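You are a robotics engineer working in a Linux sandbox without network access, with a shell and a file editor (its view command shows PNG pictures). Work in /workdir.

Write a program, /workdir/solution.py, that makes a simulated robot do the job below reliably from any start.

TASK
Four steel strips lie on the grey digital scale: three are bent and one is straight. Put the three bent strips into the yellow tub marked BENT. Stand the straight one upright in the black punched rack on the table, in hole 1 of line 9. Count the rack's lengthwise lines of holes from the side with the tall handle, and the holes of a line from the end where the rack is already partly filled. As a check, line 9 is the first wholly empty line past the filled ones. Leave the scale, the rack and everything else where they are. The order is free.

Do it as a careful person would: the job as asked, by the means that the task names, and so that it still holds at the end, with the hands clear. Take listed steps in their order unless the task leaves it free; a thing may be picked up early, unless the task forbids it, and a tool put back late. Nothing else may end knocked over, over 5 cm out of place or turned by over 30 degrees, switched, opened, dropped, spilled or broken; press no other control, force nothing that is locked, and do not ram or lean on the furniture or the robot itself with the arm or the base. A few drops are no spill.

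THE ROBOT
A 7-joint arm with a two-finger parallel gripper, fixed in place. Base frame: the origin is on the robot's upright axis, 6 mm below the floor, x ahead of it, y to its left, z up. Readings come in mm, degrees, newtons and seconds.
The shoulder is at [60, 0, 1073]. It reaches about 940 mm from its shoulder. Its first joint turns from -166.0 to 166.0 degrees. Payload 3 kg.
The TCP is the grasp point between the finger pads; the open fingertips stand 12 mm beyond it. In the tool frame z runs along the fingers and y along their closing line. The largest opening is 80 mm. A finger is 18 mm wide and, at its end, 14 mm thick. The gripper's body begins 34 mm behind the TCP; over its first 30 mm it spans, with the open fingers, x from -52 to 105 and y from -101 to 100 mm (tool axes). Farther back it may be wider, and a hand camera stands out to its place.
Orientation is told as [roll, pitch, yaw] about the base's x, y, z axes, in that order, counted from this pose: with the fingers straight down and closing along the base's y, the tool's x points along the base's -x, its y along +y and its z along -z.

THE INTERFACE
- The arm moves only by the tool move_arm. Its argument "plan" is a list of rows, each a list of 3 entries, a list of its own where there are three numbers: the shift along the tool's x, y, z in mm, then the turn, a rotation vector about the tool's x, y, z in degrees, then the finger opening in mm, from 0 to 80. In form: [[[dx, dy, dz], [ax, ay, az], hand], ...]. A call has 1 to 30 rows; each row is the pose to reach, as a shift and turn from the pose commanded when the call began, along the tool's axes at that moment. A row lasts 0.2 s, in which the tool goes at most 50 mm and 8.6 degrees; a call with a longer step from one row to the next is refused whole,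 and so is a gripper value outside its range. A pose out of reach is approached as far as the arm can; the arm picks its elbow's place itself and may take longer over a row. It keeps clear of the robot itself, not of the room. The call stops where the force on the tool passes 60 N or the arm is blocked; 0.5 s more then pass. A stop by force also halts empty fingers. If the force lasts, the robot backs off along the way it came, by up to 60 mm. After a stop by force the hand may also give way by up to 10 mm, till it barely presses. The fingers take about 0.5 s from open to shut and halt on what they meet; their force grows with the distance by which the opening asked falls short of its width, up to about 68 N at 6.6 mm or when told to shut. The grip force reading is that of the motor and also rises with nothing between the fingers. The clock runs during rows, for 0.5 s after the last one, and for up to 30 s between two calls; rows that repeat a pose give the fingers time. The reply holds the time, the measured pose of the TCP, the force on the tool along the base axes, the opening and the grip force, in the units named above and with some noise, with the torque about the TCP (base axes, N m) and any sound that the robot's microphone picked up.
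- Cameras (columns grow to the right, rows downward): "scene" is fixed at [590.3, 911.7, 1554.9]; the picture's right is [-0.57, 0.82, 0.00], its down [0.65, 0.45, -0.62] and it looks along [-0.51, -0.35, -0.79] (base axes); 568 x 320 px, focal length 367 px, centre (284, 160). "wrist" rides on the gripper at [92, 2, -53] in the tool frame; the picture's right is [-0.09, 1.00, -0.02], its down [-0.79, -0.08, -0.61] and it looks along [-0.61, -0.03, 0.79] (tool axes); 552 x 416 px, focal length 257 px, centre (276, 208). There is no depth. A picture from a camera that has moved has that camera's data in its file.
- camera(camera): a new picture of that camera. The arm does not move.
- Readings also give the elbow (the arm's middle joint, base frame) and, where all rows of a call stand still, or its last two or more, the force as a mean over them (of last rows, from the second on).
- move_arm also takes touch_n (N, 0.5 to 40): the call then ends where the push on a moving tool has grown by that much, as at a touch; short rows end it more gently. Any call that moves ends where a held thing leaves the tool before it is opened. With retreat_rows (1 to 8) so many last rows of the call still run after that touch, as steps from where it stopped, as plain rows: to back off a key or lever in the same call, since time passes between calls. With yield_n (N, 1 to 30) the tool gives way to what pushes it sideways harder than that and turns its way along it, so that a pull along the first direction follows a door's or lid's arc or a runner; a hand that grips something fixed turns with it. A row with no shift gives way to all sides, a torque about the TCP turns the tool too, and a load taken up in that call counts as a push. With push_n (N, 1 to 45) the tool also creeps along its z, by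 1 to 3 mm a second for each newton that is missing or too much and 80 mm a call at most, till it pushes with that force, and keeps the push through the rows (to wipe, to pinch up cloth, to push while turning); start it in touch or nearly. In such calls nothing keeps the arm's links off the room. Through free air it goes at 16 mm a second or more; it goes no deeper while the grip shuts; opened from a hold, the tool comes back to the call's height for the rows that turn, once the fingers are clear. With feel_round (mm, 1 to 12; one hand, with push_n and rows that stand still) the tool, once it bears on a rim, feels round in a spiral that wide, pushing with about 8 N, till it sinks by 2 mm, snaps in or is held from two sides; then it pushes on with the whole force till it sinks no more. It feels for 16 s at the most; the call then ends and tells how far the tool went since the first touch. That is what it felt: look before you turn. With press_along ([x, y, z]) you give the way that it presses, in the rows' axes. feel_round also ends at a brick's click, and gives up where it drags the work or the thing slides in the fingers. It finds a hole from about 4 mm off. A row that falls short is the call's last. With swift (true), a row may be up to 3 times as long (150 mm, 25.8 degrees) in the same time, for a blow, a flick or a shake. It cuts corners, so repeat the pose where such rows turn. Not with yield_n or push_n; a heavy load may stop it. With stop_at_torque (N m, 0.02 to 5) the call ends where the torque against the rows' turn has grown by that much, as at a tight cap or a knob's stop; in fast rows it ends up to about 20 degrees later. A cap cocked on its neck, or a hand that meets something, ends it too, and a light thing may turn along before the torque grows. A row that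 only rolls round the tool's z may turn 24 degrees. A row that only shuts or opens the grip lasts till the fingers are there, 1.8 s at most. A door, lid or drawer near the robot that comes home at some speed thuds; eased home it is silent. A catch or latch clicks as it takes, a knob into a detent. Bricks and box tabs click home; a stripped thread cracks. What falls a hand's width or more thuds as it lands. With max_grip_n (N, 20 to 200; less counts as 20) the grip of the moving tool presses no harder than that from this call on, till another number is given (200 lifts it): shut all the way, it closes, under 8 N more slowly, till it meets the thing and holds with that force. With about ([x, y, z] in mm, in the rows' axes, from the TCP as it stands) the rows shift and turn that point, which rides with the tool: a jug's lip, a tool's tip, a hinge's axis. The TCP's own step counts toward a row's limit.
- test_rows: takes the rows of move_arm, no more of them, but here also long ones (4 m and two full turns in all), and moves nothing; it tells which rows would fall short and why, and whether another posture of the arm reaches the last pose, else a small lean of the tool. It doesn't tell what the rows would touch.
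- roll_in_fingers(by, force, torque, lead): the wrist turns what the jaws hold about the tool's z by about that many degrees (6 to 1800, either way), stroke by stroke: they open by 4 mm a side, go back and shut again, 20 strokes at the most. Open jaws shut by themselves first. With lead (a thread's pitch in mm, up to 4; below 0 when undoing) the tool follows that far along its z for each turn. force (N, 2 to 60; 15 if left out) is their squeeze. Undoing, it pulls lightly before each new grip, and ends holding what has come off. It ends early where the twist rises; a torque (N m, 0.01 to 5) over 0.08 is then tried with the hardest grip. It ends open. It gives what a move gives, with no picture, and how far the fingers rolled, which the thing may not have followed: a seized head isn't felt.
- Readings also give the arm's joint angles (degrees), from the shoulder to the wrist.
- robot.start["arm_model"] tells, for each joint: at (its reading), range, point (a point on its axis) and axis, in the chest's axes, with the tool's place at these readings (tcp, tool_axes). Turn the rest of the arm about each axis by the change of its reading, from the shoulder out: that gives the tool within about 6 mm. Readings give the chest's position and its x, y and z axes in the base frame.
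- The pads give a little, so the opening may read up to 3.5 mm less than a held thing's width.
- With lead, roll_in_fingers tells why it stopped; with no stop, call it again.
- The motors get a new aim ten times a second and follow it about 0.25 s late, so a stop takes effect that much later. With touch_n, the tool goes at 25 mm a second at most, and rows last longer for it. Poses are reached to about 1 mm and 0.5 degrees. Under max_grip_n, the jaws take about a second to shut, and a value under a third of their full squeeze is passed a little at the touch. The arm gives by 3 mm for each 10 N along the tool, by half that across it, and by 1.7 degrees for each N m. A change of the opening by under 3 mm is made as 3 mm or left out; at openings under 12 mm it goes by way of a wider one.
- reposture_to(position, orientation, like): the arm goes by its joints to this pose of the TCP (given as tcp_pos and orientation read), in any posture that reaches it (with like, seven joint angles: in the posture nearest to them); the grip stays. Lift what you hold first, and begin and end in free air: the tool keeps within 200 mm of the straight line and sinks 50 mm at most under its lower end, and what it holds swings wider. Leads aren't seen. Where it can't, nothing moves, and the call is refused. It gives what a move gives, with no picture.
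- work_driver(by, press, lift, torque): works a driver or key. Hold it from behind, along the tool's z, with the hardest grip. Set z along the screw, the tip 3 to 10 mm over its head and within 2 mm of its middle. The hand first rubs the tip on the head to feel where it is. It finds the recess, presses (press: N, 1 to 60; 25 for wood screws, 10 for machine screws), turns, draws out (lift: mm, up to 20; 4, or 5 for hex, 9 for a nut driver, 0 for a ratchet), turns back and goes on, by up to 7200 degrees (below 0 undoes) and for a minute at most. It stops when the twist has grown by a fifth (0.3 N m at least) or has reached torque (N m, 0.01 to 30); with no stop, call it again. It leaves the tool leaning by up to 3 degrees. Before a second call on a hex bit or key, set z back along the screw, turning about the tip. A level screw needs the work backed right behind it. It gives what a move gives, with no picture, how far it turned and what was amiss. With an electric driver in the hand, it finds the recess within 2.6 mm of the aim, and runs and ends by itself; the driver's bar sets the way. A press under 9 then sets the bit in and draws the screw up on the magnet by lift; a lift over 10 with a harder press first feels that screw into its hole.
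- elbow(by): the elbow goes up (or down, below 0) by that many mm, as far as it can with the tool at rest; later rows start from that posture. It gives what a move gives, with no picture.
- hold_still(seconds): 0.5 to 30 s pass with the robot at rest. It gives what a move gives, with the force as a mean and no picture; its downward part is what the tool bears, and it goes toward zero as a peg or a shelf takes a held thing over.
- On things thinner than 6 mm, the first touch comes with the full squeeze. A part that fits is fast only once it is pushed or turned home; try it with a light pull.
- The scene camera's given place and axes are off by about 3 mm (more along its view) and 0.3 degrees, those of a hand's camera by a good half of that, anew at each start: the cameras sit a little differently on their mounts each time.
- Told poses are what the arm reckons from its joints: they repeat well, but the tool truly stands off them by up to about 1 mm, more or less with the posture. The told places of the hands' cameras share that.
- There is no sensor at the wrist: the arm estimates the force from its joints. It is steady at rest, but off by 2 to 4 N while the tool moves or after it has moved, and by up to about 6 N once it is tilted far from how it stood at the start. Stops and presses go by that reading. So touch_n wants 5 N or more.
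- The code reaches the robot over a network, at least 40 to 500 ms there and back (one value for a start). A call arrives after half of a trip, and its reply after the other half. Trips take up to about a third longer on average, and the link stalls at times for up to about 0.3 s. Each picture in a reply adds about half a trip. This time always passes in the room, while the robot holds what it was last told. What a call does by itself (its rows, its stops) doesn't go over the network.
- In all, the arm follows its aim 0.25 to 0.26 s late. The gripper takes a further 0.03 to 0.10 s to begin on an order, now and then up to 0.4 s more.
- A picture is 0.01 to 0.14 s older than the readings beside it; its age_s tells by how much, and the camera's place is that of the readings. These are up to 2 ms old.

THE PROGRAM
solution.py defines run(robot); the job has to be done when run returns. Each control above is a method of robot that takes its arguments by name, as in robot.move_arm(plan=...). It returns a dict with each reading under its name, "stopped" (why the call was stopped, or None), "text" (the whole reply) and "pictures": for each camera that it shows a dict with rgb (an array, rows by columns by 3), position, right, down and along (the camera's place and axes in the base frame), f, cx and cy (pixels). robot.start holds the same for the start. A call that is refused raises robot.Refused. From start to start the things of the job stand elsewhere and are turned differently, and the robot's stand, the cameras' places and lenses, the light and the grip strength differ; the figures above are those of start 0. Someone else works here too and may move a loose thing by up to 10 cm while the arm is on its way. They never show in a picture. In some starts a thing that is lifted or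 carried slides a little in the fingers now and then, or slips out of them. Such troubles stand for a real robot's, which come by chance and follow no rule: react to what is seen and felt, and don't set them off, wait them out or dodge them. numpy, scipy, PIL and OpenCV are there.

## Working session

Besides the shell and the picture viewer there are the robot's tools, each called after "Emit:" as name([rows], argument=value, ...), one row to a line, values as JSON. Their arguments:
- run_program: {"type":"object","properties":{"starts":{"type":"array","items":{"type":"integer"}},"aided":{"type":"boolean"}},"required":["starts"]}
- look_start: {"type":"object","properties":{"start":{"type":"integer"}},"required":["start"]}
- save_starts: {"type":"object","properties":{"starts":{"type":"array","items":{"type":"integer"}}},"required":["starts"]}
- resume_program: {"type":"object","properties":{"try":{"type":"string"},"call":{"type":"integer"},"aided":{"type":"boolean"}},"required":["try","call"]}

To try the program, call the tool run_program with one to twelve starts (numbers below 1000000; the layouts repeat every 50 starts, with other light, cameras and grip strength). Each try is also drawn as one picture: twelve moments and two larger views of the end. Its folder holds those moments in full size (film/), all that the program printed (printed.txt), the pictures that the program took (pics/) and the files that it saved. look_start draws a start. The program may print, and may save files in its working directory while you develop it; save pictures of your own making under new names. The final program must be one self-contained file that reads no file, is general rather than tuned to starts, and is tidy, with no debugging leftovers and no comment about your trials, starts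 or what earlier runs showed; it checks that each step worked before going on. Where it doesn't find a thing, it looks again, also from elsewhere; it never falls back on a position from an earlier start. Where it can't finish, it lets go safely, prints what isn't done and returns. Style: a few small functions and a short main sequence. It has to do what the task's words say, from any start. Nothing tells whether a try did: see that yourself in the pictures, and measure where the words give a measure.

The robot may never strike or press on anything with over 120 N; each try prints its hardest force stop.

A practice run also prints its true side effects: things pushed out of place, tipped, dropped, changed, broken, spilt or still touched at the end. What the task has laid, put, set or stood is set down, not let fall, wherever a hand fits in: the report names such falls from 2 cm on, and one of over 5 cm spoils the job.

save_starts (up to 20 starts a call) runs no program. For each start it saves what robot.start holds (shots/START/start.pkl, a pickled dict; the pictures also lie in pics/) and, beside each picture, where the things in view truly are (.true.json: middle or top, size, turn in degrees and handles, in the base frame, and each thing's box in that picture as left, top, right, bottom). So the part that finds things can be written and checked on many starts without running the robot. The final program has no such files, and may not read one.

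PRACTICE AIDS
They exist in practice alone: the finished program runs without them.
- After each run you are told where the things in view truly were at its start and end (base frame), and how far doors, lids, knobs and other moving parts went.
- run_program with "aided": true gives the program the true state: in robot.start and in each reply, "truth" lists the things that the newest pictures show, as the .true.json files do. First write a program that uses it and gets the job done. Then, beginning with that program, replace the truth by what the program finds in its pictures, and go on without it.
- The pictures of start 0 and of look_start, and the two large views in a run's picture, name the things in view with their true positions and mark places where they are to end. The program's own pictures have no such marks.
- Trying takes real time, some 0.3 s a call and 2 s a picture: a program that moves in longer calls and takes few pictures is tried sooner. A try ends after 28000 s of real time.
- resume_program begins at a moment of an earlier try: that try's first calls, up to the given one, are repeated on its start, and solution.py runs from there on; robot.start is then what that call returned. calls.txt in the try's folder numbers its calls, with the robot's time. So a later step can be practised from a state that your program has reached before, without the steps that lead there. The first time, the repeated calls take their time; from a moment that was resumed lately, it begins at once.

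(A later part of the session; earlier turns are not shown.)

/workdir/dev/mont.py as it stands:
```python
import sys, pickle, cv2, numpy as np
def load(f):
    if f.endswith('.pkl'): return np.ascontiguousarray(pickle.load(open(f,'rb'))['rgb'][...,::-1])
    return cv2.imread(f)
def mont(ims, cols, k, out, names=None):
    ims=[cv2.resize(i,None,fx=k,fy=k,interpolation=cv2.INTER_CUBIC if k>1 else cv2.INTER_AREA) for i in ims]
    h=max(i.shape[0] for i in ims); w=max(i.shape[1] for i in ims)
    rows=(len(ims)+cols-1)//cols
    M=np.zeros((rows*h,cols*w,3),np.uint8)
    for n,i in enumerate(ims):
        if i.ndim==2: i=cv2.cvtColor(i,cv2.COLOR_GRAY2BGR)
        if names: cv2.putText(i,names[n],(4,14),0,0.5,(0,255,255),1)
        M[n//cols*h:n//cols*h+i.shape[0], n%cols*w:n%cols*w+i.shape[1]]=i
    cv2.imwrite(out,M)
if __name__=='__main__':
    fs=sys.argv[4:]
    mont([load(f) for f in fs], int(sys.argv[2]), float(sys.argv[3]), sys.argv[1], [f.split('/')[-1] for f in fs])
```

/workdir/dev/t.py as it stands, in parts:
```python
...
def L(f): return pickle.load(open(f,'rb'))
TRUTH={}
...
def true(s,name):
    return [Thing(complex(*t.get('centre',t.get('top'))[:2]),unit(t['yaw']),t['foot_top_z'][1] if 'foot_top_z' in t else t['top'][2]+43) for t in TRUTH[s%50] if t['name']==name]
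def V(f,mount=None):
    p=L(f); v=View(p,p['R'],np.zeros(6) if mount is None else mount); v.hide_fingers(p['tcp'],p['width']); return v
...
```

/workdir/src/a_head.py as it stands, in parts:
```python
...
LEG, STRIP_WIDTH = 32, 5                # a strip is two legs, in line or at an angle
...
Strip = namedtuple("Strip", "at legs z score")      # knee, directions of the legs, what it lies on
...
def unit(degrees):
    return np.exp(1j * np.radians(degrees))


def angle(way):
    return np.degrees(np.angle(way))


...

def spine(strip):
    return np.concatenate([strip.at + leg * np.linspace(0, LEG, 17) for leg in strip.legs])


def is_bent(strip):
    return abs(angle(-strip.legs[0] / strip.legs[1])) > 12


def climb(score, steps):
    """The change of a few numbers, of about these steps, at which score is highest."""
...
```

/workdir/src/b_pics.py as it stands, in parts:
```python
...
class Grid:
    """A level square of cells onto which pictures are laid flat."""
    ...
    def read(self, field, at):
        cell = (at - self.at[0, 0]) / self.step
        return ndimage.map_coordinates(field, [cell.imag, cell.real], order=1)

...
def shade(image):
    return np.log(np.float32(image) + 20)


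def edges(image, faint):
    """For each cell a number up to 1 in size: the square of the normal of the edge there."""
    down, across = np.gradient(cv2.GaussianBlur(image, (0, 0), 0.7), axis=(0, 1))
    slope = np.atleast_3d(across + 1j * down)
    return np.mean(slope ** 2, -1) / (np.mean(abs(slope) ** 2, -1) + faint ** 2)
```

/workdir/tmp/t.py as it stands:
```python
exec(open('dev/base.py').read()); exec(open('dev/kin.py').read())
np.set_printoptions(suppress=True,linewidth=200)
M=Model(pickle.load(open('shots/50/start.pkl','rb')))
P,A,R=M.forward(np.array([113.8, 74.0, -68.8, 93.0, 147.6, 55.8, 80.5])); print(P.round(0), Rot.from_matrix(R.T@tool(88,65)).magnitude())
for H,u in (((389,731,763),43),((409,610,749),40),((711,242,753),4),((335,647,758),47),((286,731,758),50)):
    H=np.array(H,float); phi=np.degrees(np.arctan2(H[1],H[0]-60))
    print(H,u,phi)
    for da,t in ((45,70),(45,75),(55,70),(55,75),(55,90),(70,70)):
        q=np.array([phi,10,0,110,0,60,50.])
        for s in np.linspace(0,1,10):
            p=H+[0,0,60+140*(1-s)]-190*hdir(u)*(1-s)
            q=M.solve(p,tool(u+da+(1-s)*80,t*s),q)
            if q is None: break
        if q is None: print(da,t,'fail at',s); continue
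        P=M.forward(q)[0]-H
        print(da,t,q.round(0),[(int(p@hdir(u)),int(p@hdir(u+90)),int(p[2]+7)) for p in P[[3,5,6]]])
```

View /workdir/tmp/a.png

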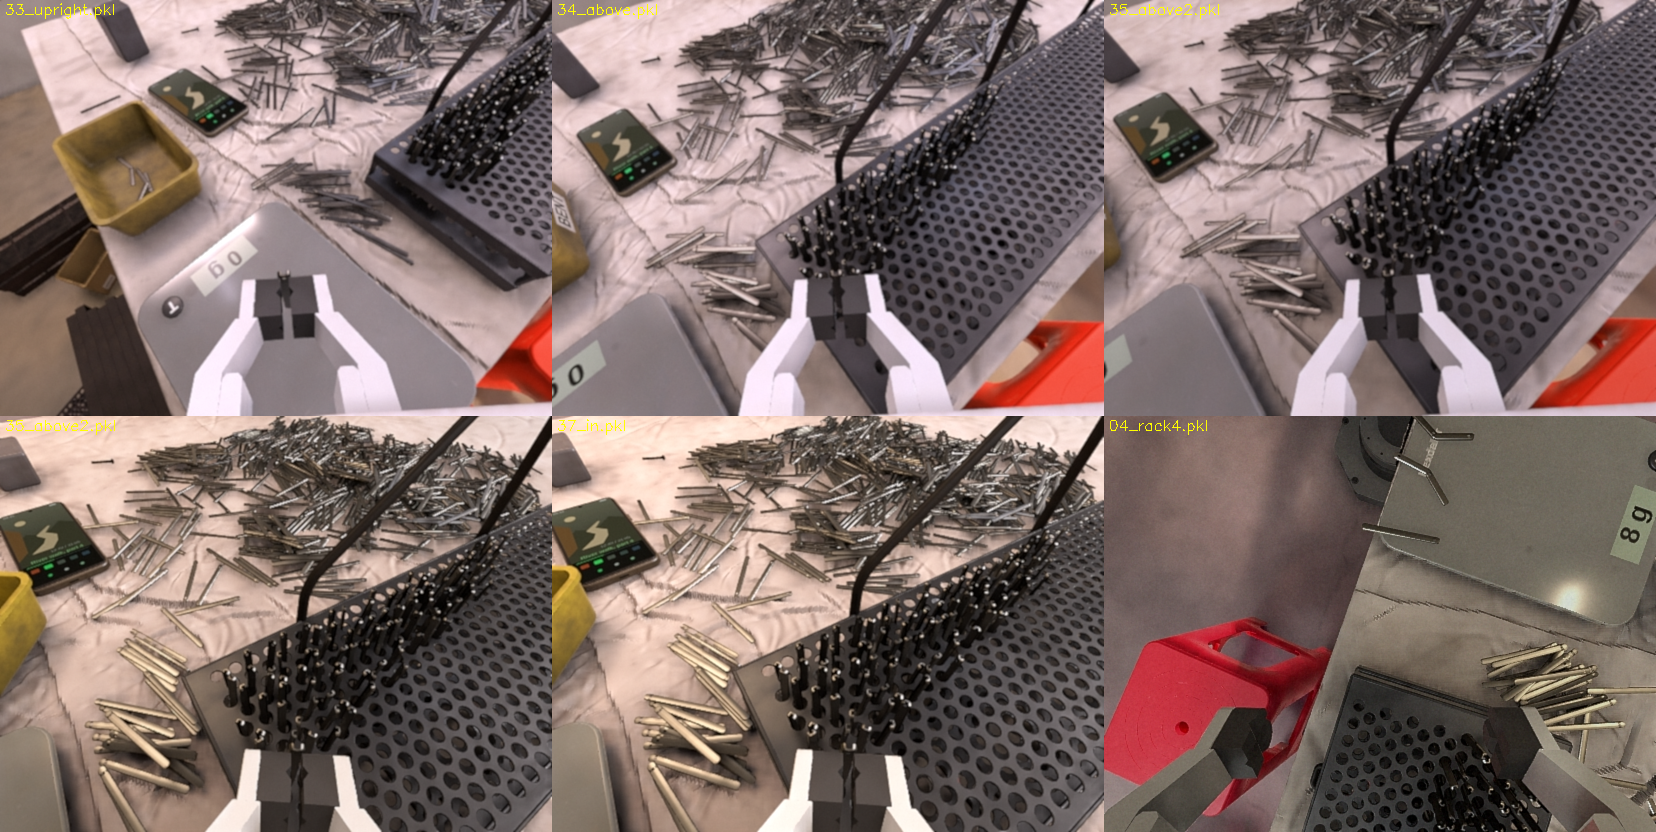

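```bash
cd /workdir && cat >> dev/t.py <<'EOF'
import os
MOUNT=L('/workdir/tmp/mount.pkl') if os.path.exists('/workdir/tmp/mount.pkl') else {}
def VV(s,n,d=None):
    return V(glob.glob(f'/workdir/runs/{d or ("006" if s==50 else "007")}_start{s}/{n}_*')[0],MOUNT.get(s))
EOF
cat > tmp/t5.py <<'EOF'
exec(open('dev/t.py').read())
ims=[];names=[]
for s,ns in ((50,'00 01 02 04'),(0,'05 06 08 14'),(40,'05 06 08 14'),(59,'05 06 08 14')):
    sc=true(s,'digital scale')[0]
    g=Grid(sc.at,sc.z+1,150,0.7)
    for n in ns.split():
        im,seen=g.lay(VV(s,n)); ims.append(np.ascontiguousarray((im*seen[...,None])[::-1,:,::-1])); names.append(f'{s} {n}')
mont(ims,4,1,'tmp/a.png',names)
EOF
python3 tmp/t5.py
```

```text
(no output)
```

View /workdir/tmp/a.png

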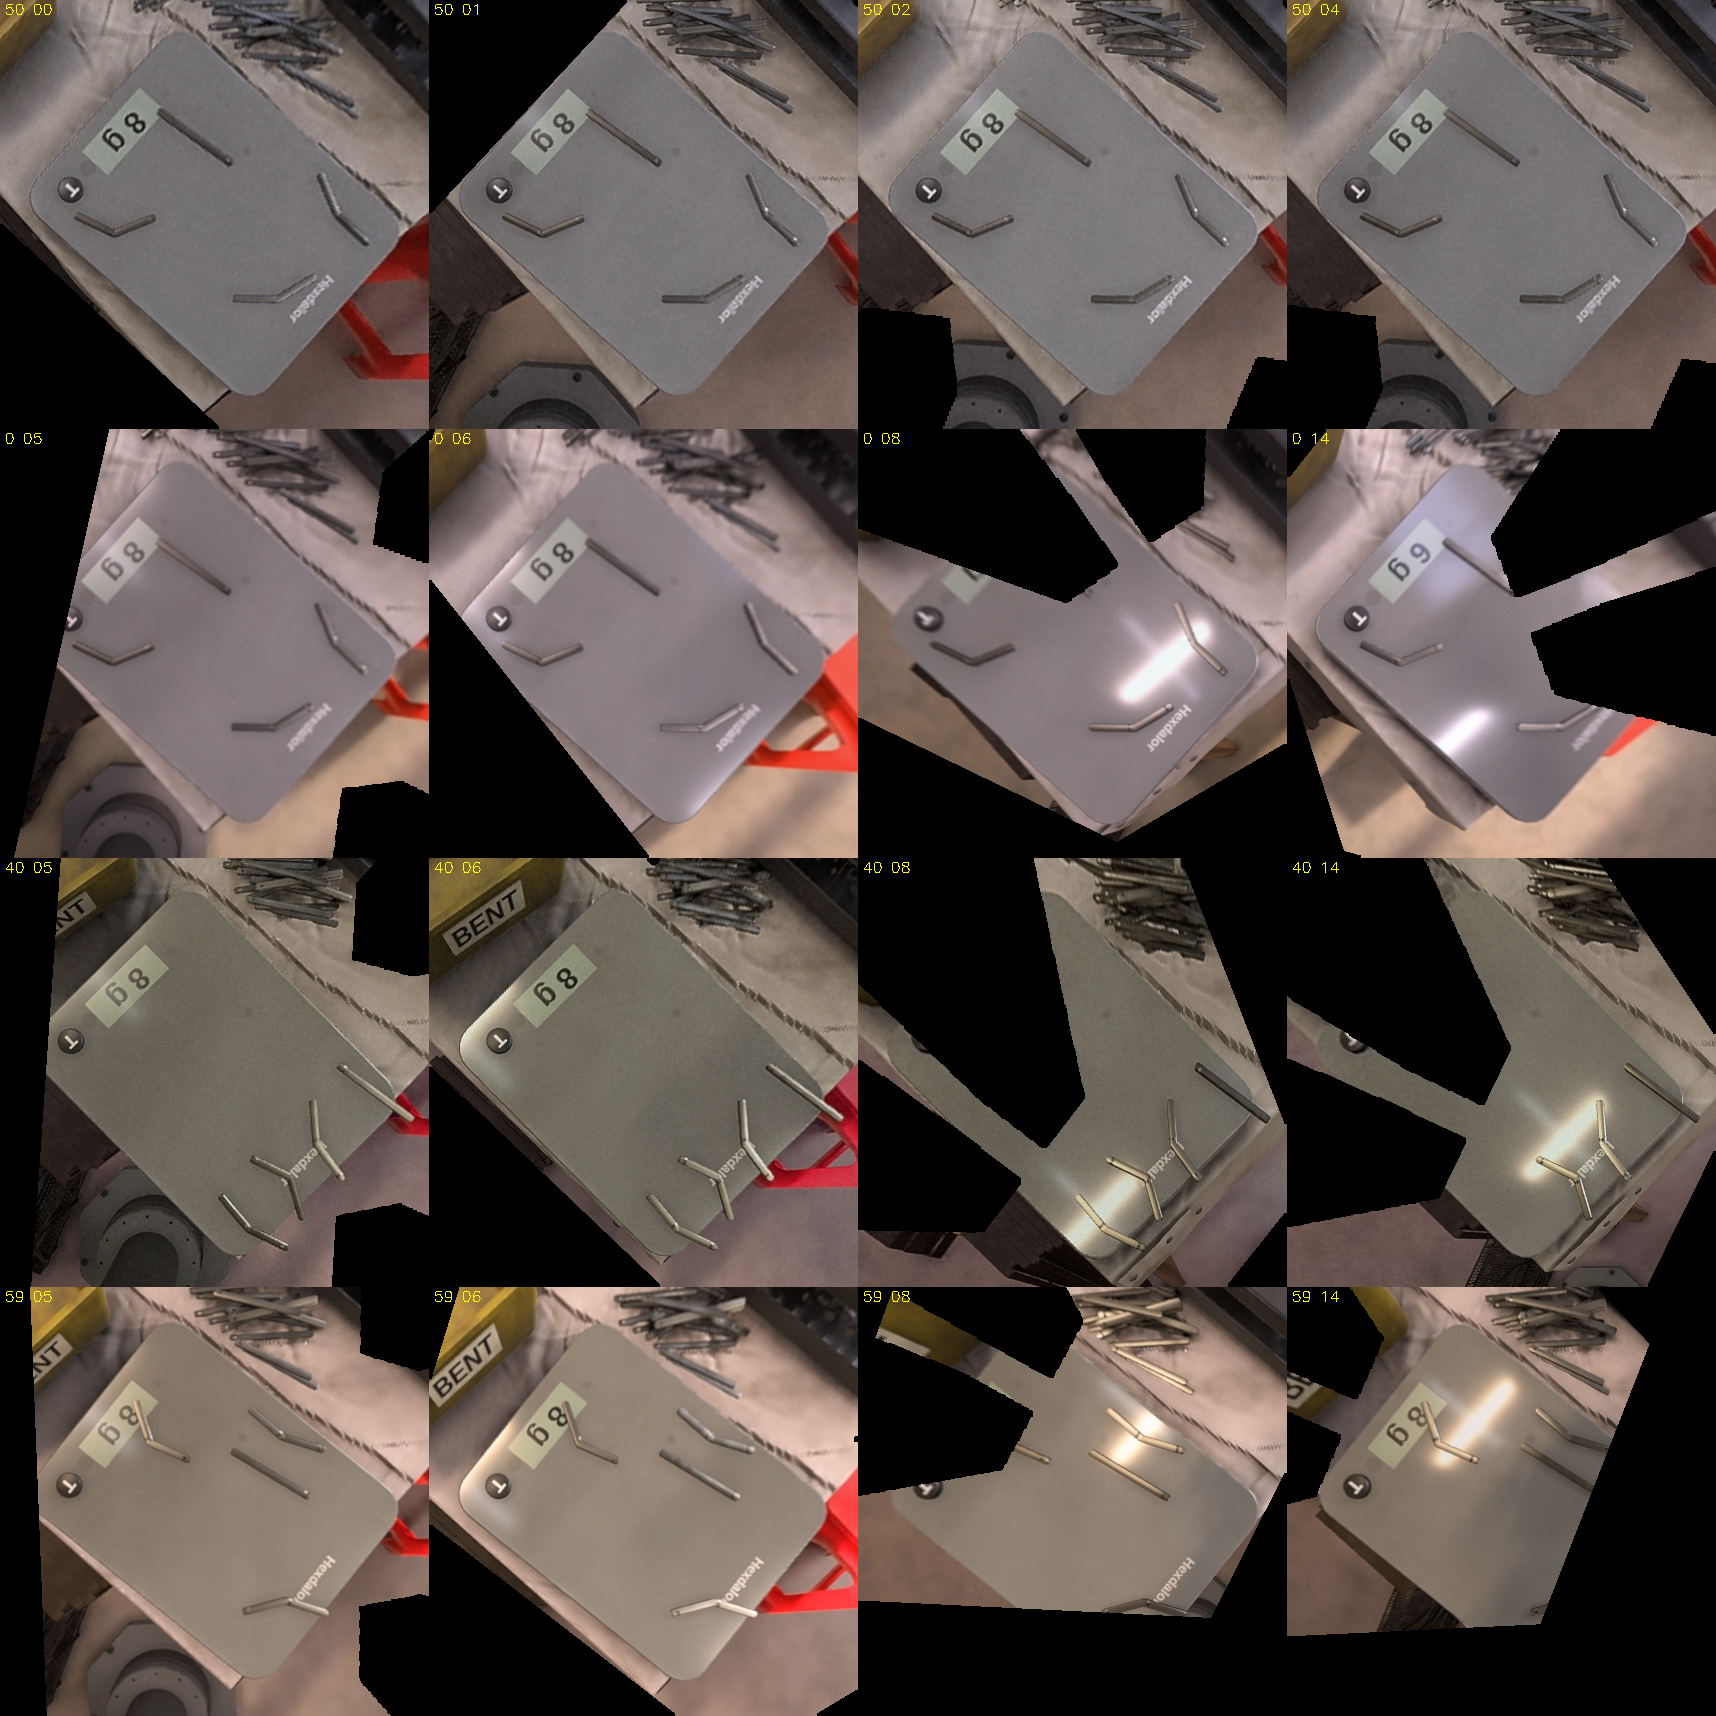

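```bash
cd /workdir && cat > src/e_strips.py <<'EOF'
# ---------------------------------------------------------------- finding the strips

def thin_parts(grid, view):
    """What is left of a picture when all that is wider than a strip is taken out."""
    image, seen = grid.lay(view)
    return shade(image) - shade(cv2.medianBlur(image, int(15 / grid.step) | 1)), seen


def marked(parts, faint):
    power = np.mean(cv2.GaussianBlur(parts, (0, 0), 0.7) ** 2, -1)
    return power / (power + faint ** 2)


def strip_fields(grid, views, earlier):
    """Edges and marks of thin things; given earlier views from the same places, of new ones only."""
    edge, mark, count = 0, 0, 0
    for k, view in enumerate(views):
        parts, seen = thin_parts(grid, view)
        count = count + seen
        if earlier:
            change = cv2.blur(marked(parts - thin_parts(grid, earlier[k])[0], 0.07), (5, 5))
            seen = seen * np.clip(4 * cv2.dilate(change, np.ones((5, 5))) - 0.8, 0, 1)
        edge, mark = edge + seen * edges(parts, 0.025), mark + seen * marked(parts, 0.06)
    return edge / np.maximum(count, 1), mark / np.maximum(count, 1)


def leg_score(mean, edge, mark, leg):
    """Both sides of a leg are edges, with a mark between them and none beside or beyond."""
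    middle = np.linspace(3, LEG - 1, 29)
    beside, beyond = np.r_[middle + 5.5j, middle - 5.5j], LEG + np.linspace(1, 5, 5)
    sides = [mean(edge, (middle + side * 2.3j) * leg, np.full(29, 1j * leg)) for side in (1, -1)]
    inside, beside, beyond = (mean(mark, part * leg, np.ones(len(part))) for part in (middle, beside, beyond))
    return 0.6 * np.minimum(*sides) + 0.4 * (inside - beside) - 0.08 * beyond


def refine_strip(grid, fields, strip):
    def model(x):
        bend = x[3] * is_bent(strip)
        return strip.at + complex(x[0], x[1]), (strip.legs[0] * unit(x[2]), strip.legs[1] * unit(x[2] + bend))

    def scores(x):
        at, legs = model(x)
        return [leg_score(lambda field, points, normals: grid.fit(field, at + points, normals), *fields, leg)
                for leg in legs]

    best = climb(lambda x: sum(scores(x)), [1, 1, 2, 2])[0]
    return Strip(*model(best), strip.z, min(scores(best)))


def find_strips(views, near, z, reach, earlier=None):
    """The strips that lie at this height about a place, the clearest first."""
    grid = Grid(near, z + 1.5, reach + LEG, 0.8)
    fields = strip_fields(grid, views, earlier)
    ways = unit(np.arange(0, 360, 4))
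    legs = np.array([leg_score(grid.sweep, *fields, way) for way in ways])
    turns = [45, *range(50, 61)]
    scores = np.max([np.minimum(legs, np.roll(legs, turn, 0)).max(0) for turn in turns], 0)
    strips = []
    while scores.max() > 0.22 and len(strips) < 12:
        row, column = np.unravel_index(scores.argmax(), scores.shape)
        here = legs[:, row, column]
        k, turn = max(product(range(len(ways)), turns), key=lambda p: min(here[p[0]], here[p[0] - p[1]]))
        strip = refine_strip(grid, fields, Strip(grid.at[row, column], (ways[k], ways[k - turn]), z, 0))
        scores[distance(grid.at, spine(strip)) < 6] = scores[row, column] = 0
        if all(np.mean(distance(spine(strip), spine(other)) < 4) < 0.25 for other in strips):
            strips.append(strip)
    return strips


EOF
python3 - <<'EOF'
s=open('/workdir/src/a_head.py').read()
s=s.replace('''def spine(strip):''','''def distance(places, others):
    """From each place to the nearest of the others."""
    return abs(np.asarray(places)[..., None] - others).min(-1, initial=np.inf)


def spine(strip):''')
open('/workdir/src/a_head.py','w').write(s)
EOF
cat >> dev/t.py <<'EOF'
def tstrips(T):
    out=[]
    for b in T:
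        if b['name'] not in ('bent strip','fallen strip'): continue
        c=complex(*b['centre'][:2]); w=unit(b['yaw'])
        if b['name']=='bent strip':
            half=np.degrees(np.arcsin((b['size'][1]-4.7)/32)); out.append(Strip(c-(b['size'][1]/2-2.4)*1j*w,(w*unit(half),-w*unit(-half)),b['foot_top_z'][0],1))
        else: out.append(Strip(c,(w,-w),b['foot_top_z'][0],1))
    return out
def serr(s,T):
    if not T: return 'FALSE %.2f'%s.score
    t=min(T,key=lambda t:abs(t.at-s.at))
    if abs(t.at-s.at)>8: return 'FALSE %.2f'%s.score
    d=(s.at-t.at)/t.legs[0]
    return '%s%s %.2f d(%.1f,%.1f) a%.1f'%('B' if is_bent(s) else 'S','' if is_bent(s)==is_bent(t) else '!!',s.score,d.real,d.imag,max(min(abs(angle(a/b)) for b in t.legs) for a in s.legs))
def draw(g,view,strips):
    im,seen=g.lay(view); im=np.ascontiguousarray((im*seen[...,None])[...,::-1])
    for s in strips:
        for l in s.legs:
            a,b=((p-g.at[0,0])/g.step*8 for p in (s.at,s.at+32*l))
            cv2.line(im,(int(a.real),int(a.imag)),(int(b.real),int(b.imag)),(0,0,255) if is_bent(s) else (0,255,0),1,cv2.LINE_AA,3)
    return np.ascontiguousarray(im[::-1])
EOF
cat > tmp/t5.py <<'EOF'
exec(open('dev/t.py').read())
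for f in sorted(glob.glob('shots/*/pics/000_scene.true.json')):
    T=json.load(open(f))['things']; print(f.split('/')[1],[(t['size']) for t in T if t['name'] in('fallen strip','reject tub','digital scale')])
ims=[];names=[]
for s,nss in ((50,'00 01,02,04,00 01 02'),(0,'05,06,05 06,05 06 07'),(40,'05,06,05 06,05 06 07'),(59,'05,06,05 06,05 06 07')):
    sc=true(s,'digital scale')[0]; T=tstrips(TRUTH[s%50])
    g=Grid(sc.at,sc.z+1,150,0.7)
    for ns in nss.split(','):
        vs=[VV(s,n) for n in ns.split()]; t=time.time()
        S=find_strips(vs,sc.at,sc.z,130)
        print(s,ns,[serr(x,T) for x in S],round(time.time()-t,1))
        ims.append(draw(g,vs[0],S)); names.append(f'{s} {ns}')
mont(ims,4,1,'tmp/a.png',names)
EOF
python3 tmp/t5.py
```

```text
0 [[64.0, 5.0, 2.0], [150.0, 105.0, 50.0], [170.0, 220.0, 18.0]]
100 [[64.0, 5.0, 2.0], [150.0, 105.0, 50.0], [170.0, 220.0, 18.0]]
18 [[64.0, 5.0, 2.0], [150.0, 105.0, 50.0], [170.0, 220.0, 18.0]]
27 [[64.0, 5.0, 2.0], [150.0, 105.0, 50.0], [170.0, 220.0, 18.0]]
37 [[64.0, 5.0, 2.0], [150.0, 105.0, 50.0], [170.0, 220.0, 18.0]]
4 [[64.0, 5.0, 2.0], [150.0, 105.0, 50.0], [170.0, 220.0, 18.0]]
40 [[64.0, 5.0, 2.0], [150.0, 105.0, 50.0], [170.0, 220.0, 18.0]]
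47 [[64.0, 5.0, 2.0], [150.0, 105.0, 50.0], [170.0, 220.0, 18.0]]
50 [[64.0, 5.0, 2.0], [150.0, 105.0, 50.0]]
54 [[64.0, 5.0, 2.0], [150.0, 105.0, 50.0], [170.0, 220.0, 18.0]]
59 [[64.0, 5.0, 2.0], [150.0, 105.0, 50.0], [170.0, 220.0, 18.0]]
68 [[64.0, 5.0, 2.0], [150.0, 105.0, 50.0], [170.0, 220.0, 18.0]]
77 [[64.0, 5.0, 2.0], [150.0, 105.0, 50.0], [170.0, 220.0, 18.0]]
9 [[64.0, 5.0, 2.0], [150.0, 105.0, 50.0], [170.0, 220.0, 18.0]]
50 00 01 ['B 0.83 d(-0.9,-0.6) a2.8', 'S 0.71 d(-0.6,1.0) a1.0', 'B 0.66 d(1.9,-1.6) a4.1', 'B 0.70 d(0.8,1.7) a4.4', 'FALSE 0.61', 'FALSE 0.65', 'FALSE 0.53', 'FALSE 0.50', 'FALSE 0.53', 'FALSE 0.46', 'FALSE 0.47', 'FALSE 0.50'] 10.0
50 02 ['S 0.71 d(0.1,1.4) a1.0', 'B 0.76 d(-0.6,-0.9) a1.3', 'B 0.69 d(-0.4,0.8) a0.7', 'FALSE 0.65', 'B 0.64 d(0.8,1.7) a5.1', 'FALSE 0.65', 'FALSE 0.53', 'FALSE 0.55', 'FALSE 0.47', 'FALSE 0.54', 'FALSE 0.48', 'FALSE 0.46'] 10.4
50 04 ['S 0.68 d(-0.5,0.8) a1.2', 'B 0.74 d(-0.7,1.5) a1.2', 'B 0.76 d(-1.0,-0.9) a1.4', 'B 0.64 d(1.2,1.8) a6.2', 'FALSE 0.61', 'FALSE 0.64', 'FALSE 0.51', 'FALSE 0.54', 'FALSE 0.48', 'FALSE 0.50', 'FALSE 0.42', 'FALSE 0.44'] 10.5
50 00 01 02 ['B 0.81 d(-0.8,-0.7) a2.2', 'S 0.72 d(-0.1,1.0) a1.3', 'B 0.70 d(0.9,-0.8) a2.3', 'B 0.70 d(-0.9,1.7) a1.8', 'FALSE 0.55', 'FALSE 0.50', 'FALSE 0.50', 'FALSE 0.45', 'FALSE 0.41', 'FALSE 0.39', 'FALSE 0.39', 'FALSE 0.36'] 10.8
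0 05 ['B 0.81 d(-2.3,-1.6) a2.6', 'B 0.77 d(-1.3,2.9) a2.1', 'B 0.75 d(-1.3,0.3) a2.6', 'FALSE 0.67', 'FALSE 0.64', 'FALSE 0.54', 'S 0.49 d(-5.8,0.6) a2.4', 'FALSE 0.45', 'FALSE 0.51', 'FALSE 0.52', 'FALSE 0.45', 'FALSE 0.45'] 10.3
0 06 ['B 0.88 d(-1.8,-2.2) a1.5', 'S 0.74 d(0.3,-0.7) a0.6', 'B 0.63 d(-1.8,-0.9) a0.6', 'FALSE 0.52', 'FALSE 0.49', 'FALSE 0.48', 'B 0.44 d(-0.6,0.5) a1.7', 'FALSE 0.31', 'FALSE 0.40', 'FALSE 0.43', 'FALSE 0.34', 'FALSE 0.32'] 11.0
0 05 06 ['B 0.85 d(-2.3,-1.9) a2.0', 'B 0.71 d(-1.2,-0.8) a0.9', 'B 0.63 d(-1.5,2.9) a2.4', 'S 0.60 d(2.1,-0.4) a1.0', 'FALSE 0.45', 'FALSE 0.46', 'FALSE 0.52', 'FALSE 0.37', 'FALSE 0.30', 'FALSE 0.36', 'FALSE 0.38', 'FALSE 0.34'] 10.2
0 05 06 07 ['B 0.75 d(-1.7,-1.7) a2.2', 'B 0.69 d(-1.2,-0.8) a0.8', 'B 0.60 d(-0.4,0.6) a1.8', 'S 0.55 d(0.2,-0.5) a1.1', 'FALSE 0.44', 'FALSE 0.41', 'FALSE 0.40', 'FALSE 0.33', 'FALSE 0.31', 'FALSE 0.30', 'FALSE 0.32', 'FALSE 0.27'] 12.4
40 05 ['B 0.83 d(-0.5,-1.1) a1.0', 'B 0.72 d(-0.9,0.9) a1.9', 'B 0.72 d(2.3,1.0) a1.8', 'FALSE 0.62', 'S 0.60 d(0.4,0.0) a0.1', 'FALSE 0.65', 'FALSE 0.57', 'FALSE 0.45', 'FALSE 0.47', 'FALSE 0.46', 'FALSE 0.42', 'FALSE 0.42'] 11.0
40 06 ['S 0.67 d(-0.2,-0.0) a0.1', 'B 0.71 d(-1.8,0.8) a0.8', 'FALSE 0.66', 'B 0.66 d(-4.0,-0.1) a2.7', 'B 0.64 d(1.0,-0.0) a1.4', 'FALSE 0.59', 'FALSE 0.55', 'FALSE 0.51', 'FALSE 0.52', 'FALSE 0.52', 'FALSE 0.54', 'FALSE 0.47'] 10.2
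40 05 06 ['B 0.70 d(-0.9,-0.6) a3.3', 'B 0.64 d(-0.3,0.3) a0.9', 'S 0.64 d(0.6,0.0) a0.1', 'B 0.63 d(0.6,1.0) a2.3', 'FALSE 0.51', 'FALSE 0.49', 'FALSE 0.44', 'FALSE 0.44', 'FALSE 0.43', 'FALSE 0.40', 'FALSE 0.41', 'FALSE 0.38'] 10.7
40 05 06 07 ['B 0.66 d(-1.3,0.6) a5.3', 'B 0.65 d(1.4,1.3) a2.1', 'B 0.58 d(0.1,0.3) a6.7', 'S 0.53 d(0.3,0.2) a0.1', 'FALSE 0.40', 'FALSE 0.39', 'FALSE 0.38', 'FALSE 0.37', 'FALSE 0.39', 'FALSE 0.32', 'FALSE 0.32', 'FALSE 0.31'] 10.8
59 05 ['B 0.81 d(-0.8,-0.8) a2.0', 'FALSE 0.77', 'S 0.78 d(-1.1,-1.1) a2.8', 'B 0.64 d(0.7,-1.7) a3.1', 'FALSE 0.61', 'FALSE 0.62', 'FALSE 0.60', 'FALSE 0.57', 'B 0.52 d(-0.8,-0.1) a2.6', 'FALSE 0.51', 'FALSE 0.50', 'FALSE 0.48'] 9.9
59 06 ['S 0.86 d(-0.4,-3.1) a0.3', 'B 0.81 d(-1.5,-2.1) a1.8', 'B 0.71 d(0.7,0.4) a1.8', 'FALSE 0.58', 'FALSE 0.61', 'FALSE 0.51', 'FALSE 0.49', 'FALSE 0.55', 'FALSE 0.48', 'B 0.50 d(1.1,-1.3) a4.1', 'FALSE 0.47', 'FALSE 0.44'] 10.2
59 05 06 ['S 0.76 d(-0.6,-2.4) a0.0', 'B 0.64 d(-0.8,-1.6) a1.3', 'B 0.64 d(1.0,1.2) a1.0', 'FALSE 0.62', 'FALSE 0.55', 'FALSE 0.49', 'B 0.48 d(0.9,0.7) a1.2', 'FALSE 0.44', 'FALSE 0.46', 'FALSE 0.43', 'FALSE 0.40', 'FALSE 0.39'] 10.4
59 05 06 07 ['S 0.71 d(-0.5,-2.5) a0.8', 'B 0.64 d(-0.6,-1.3) a3.0', 'FALSE 0.63', 'B 0.57 d(1.1,1.2) a2.2', 'FALSE 0.44', 'B 0.41 d(0.1,-2.0) a4.8', 'FALSE 0.44', 'FALSE 0.42', 'FALSE 0.36', 'FALSE 0.39', 'FALSE 0.32', 'FALSE 0.33'] 10.1
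```

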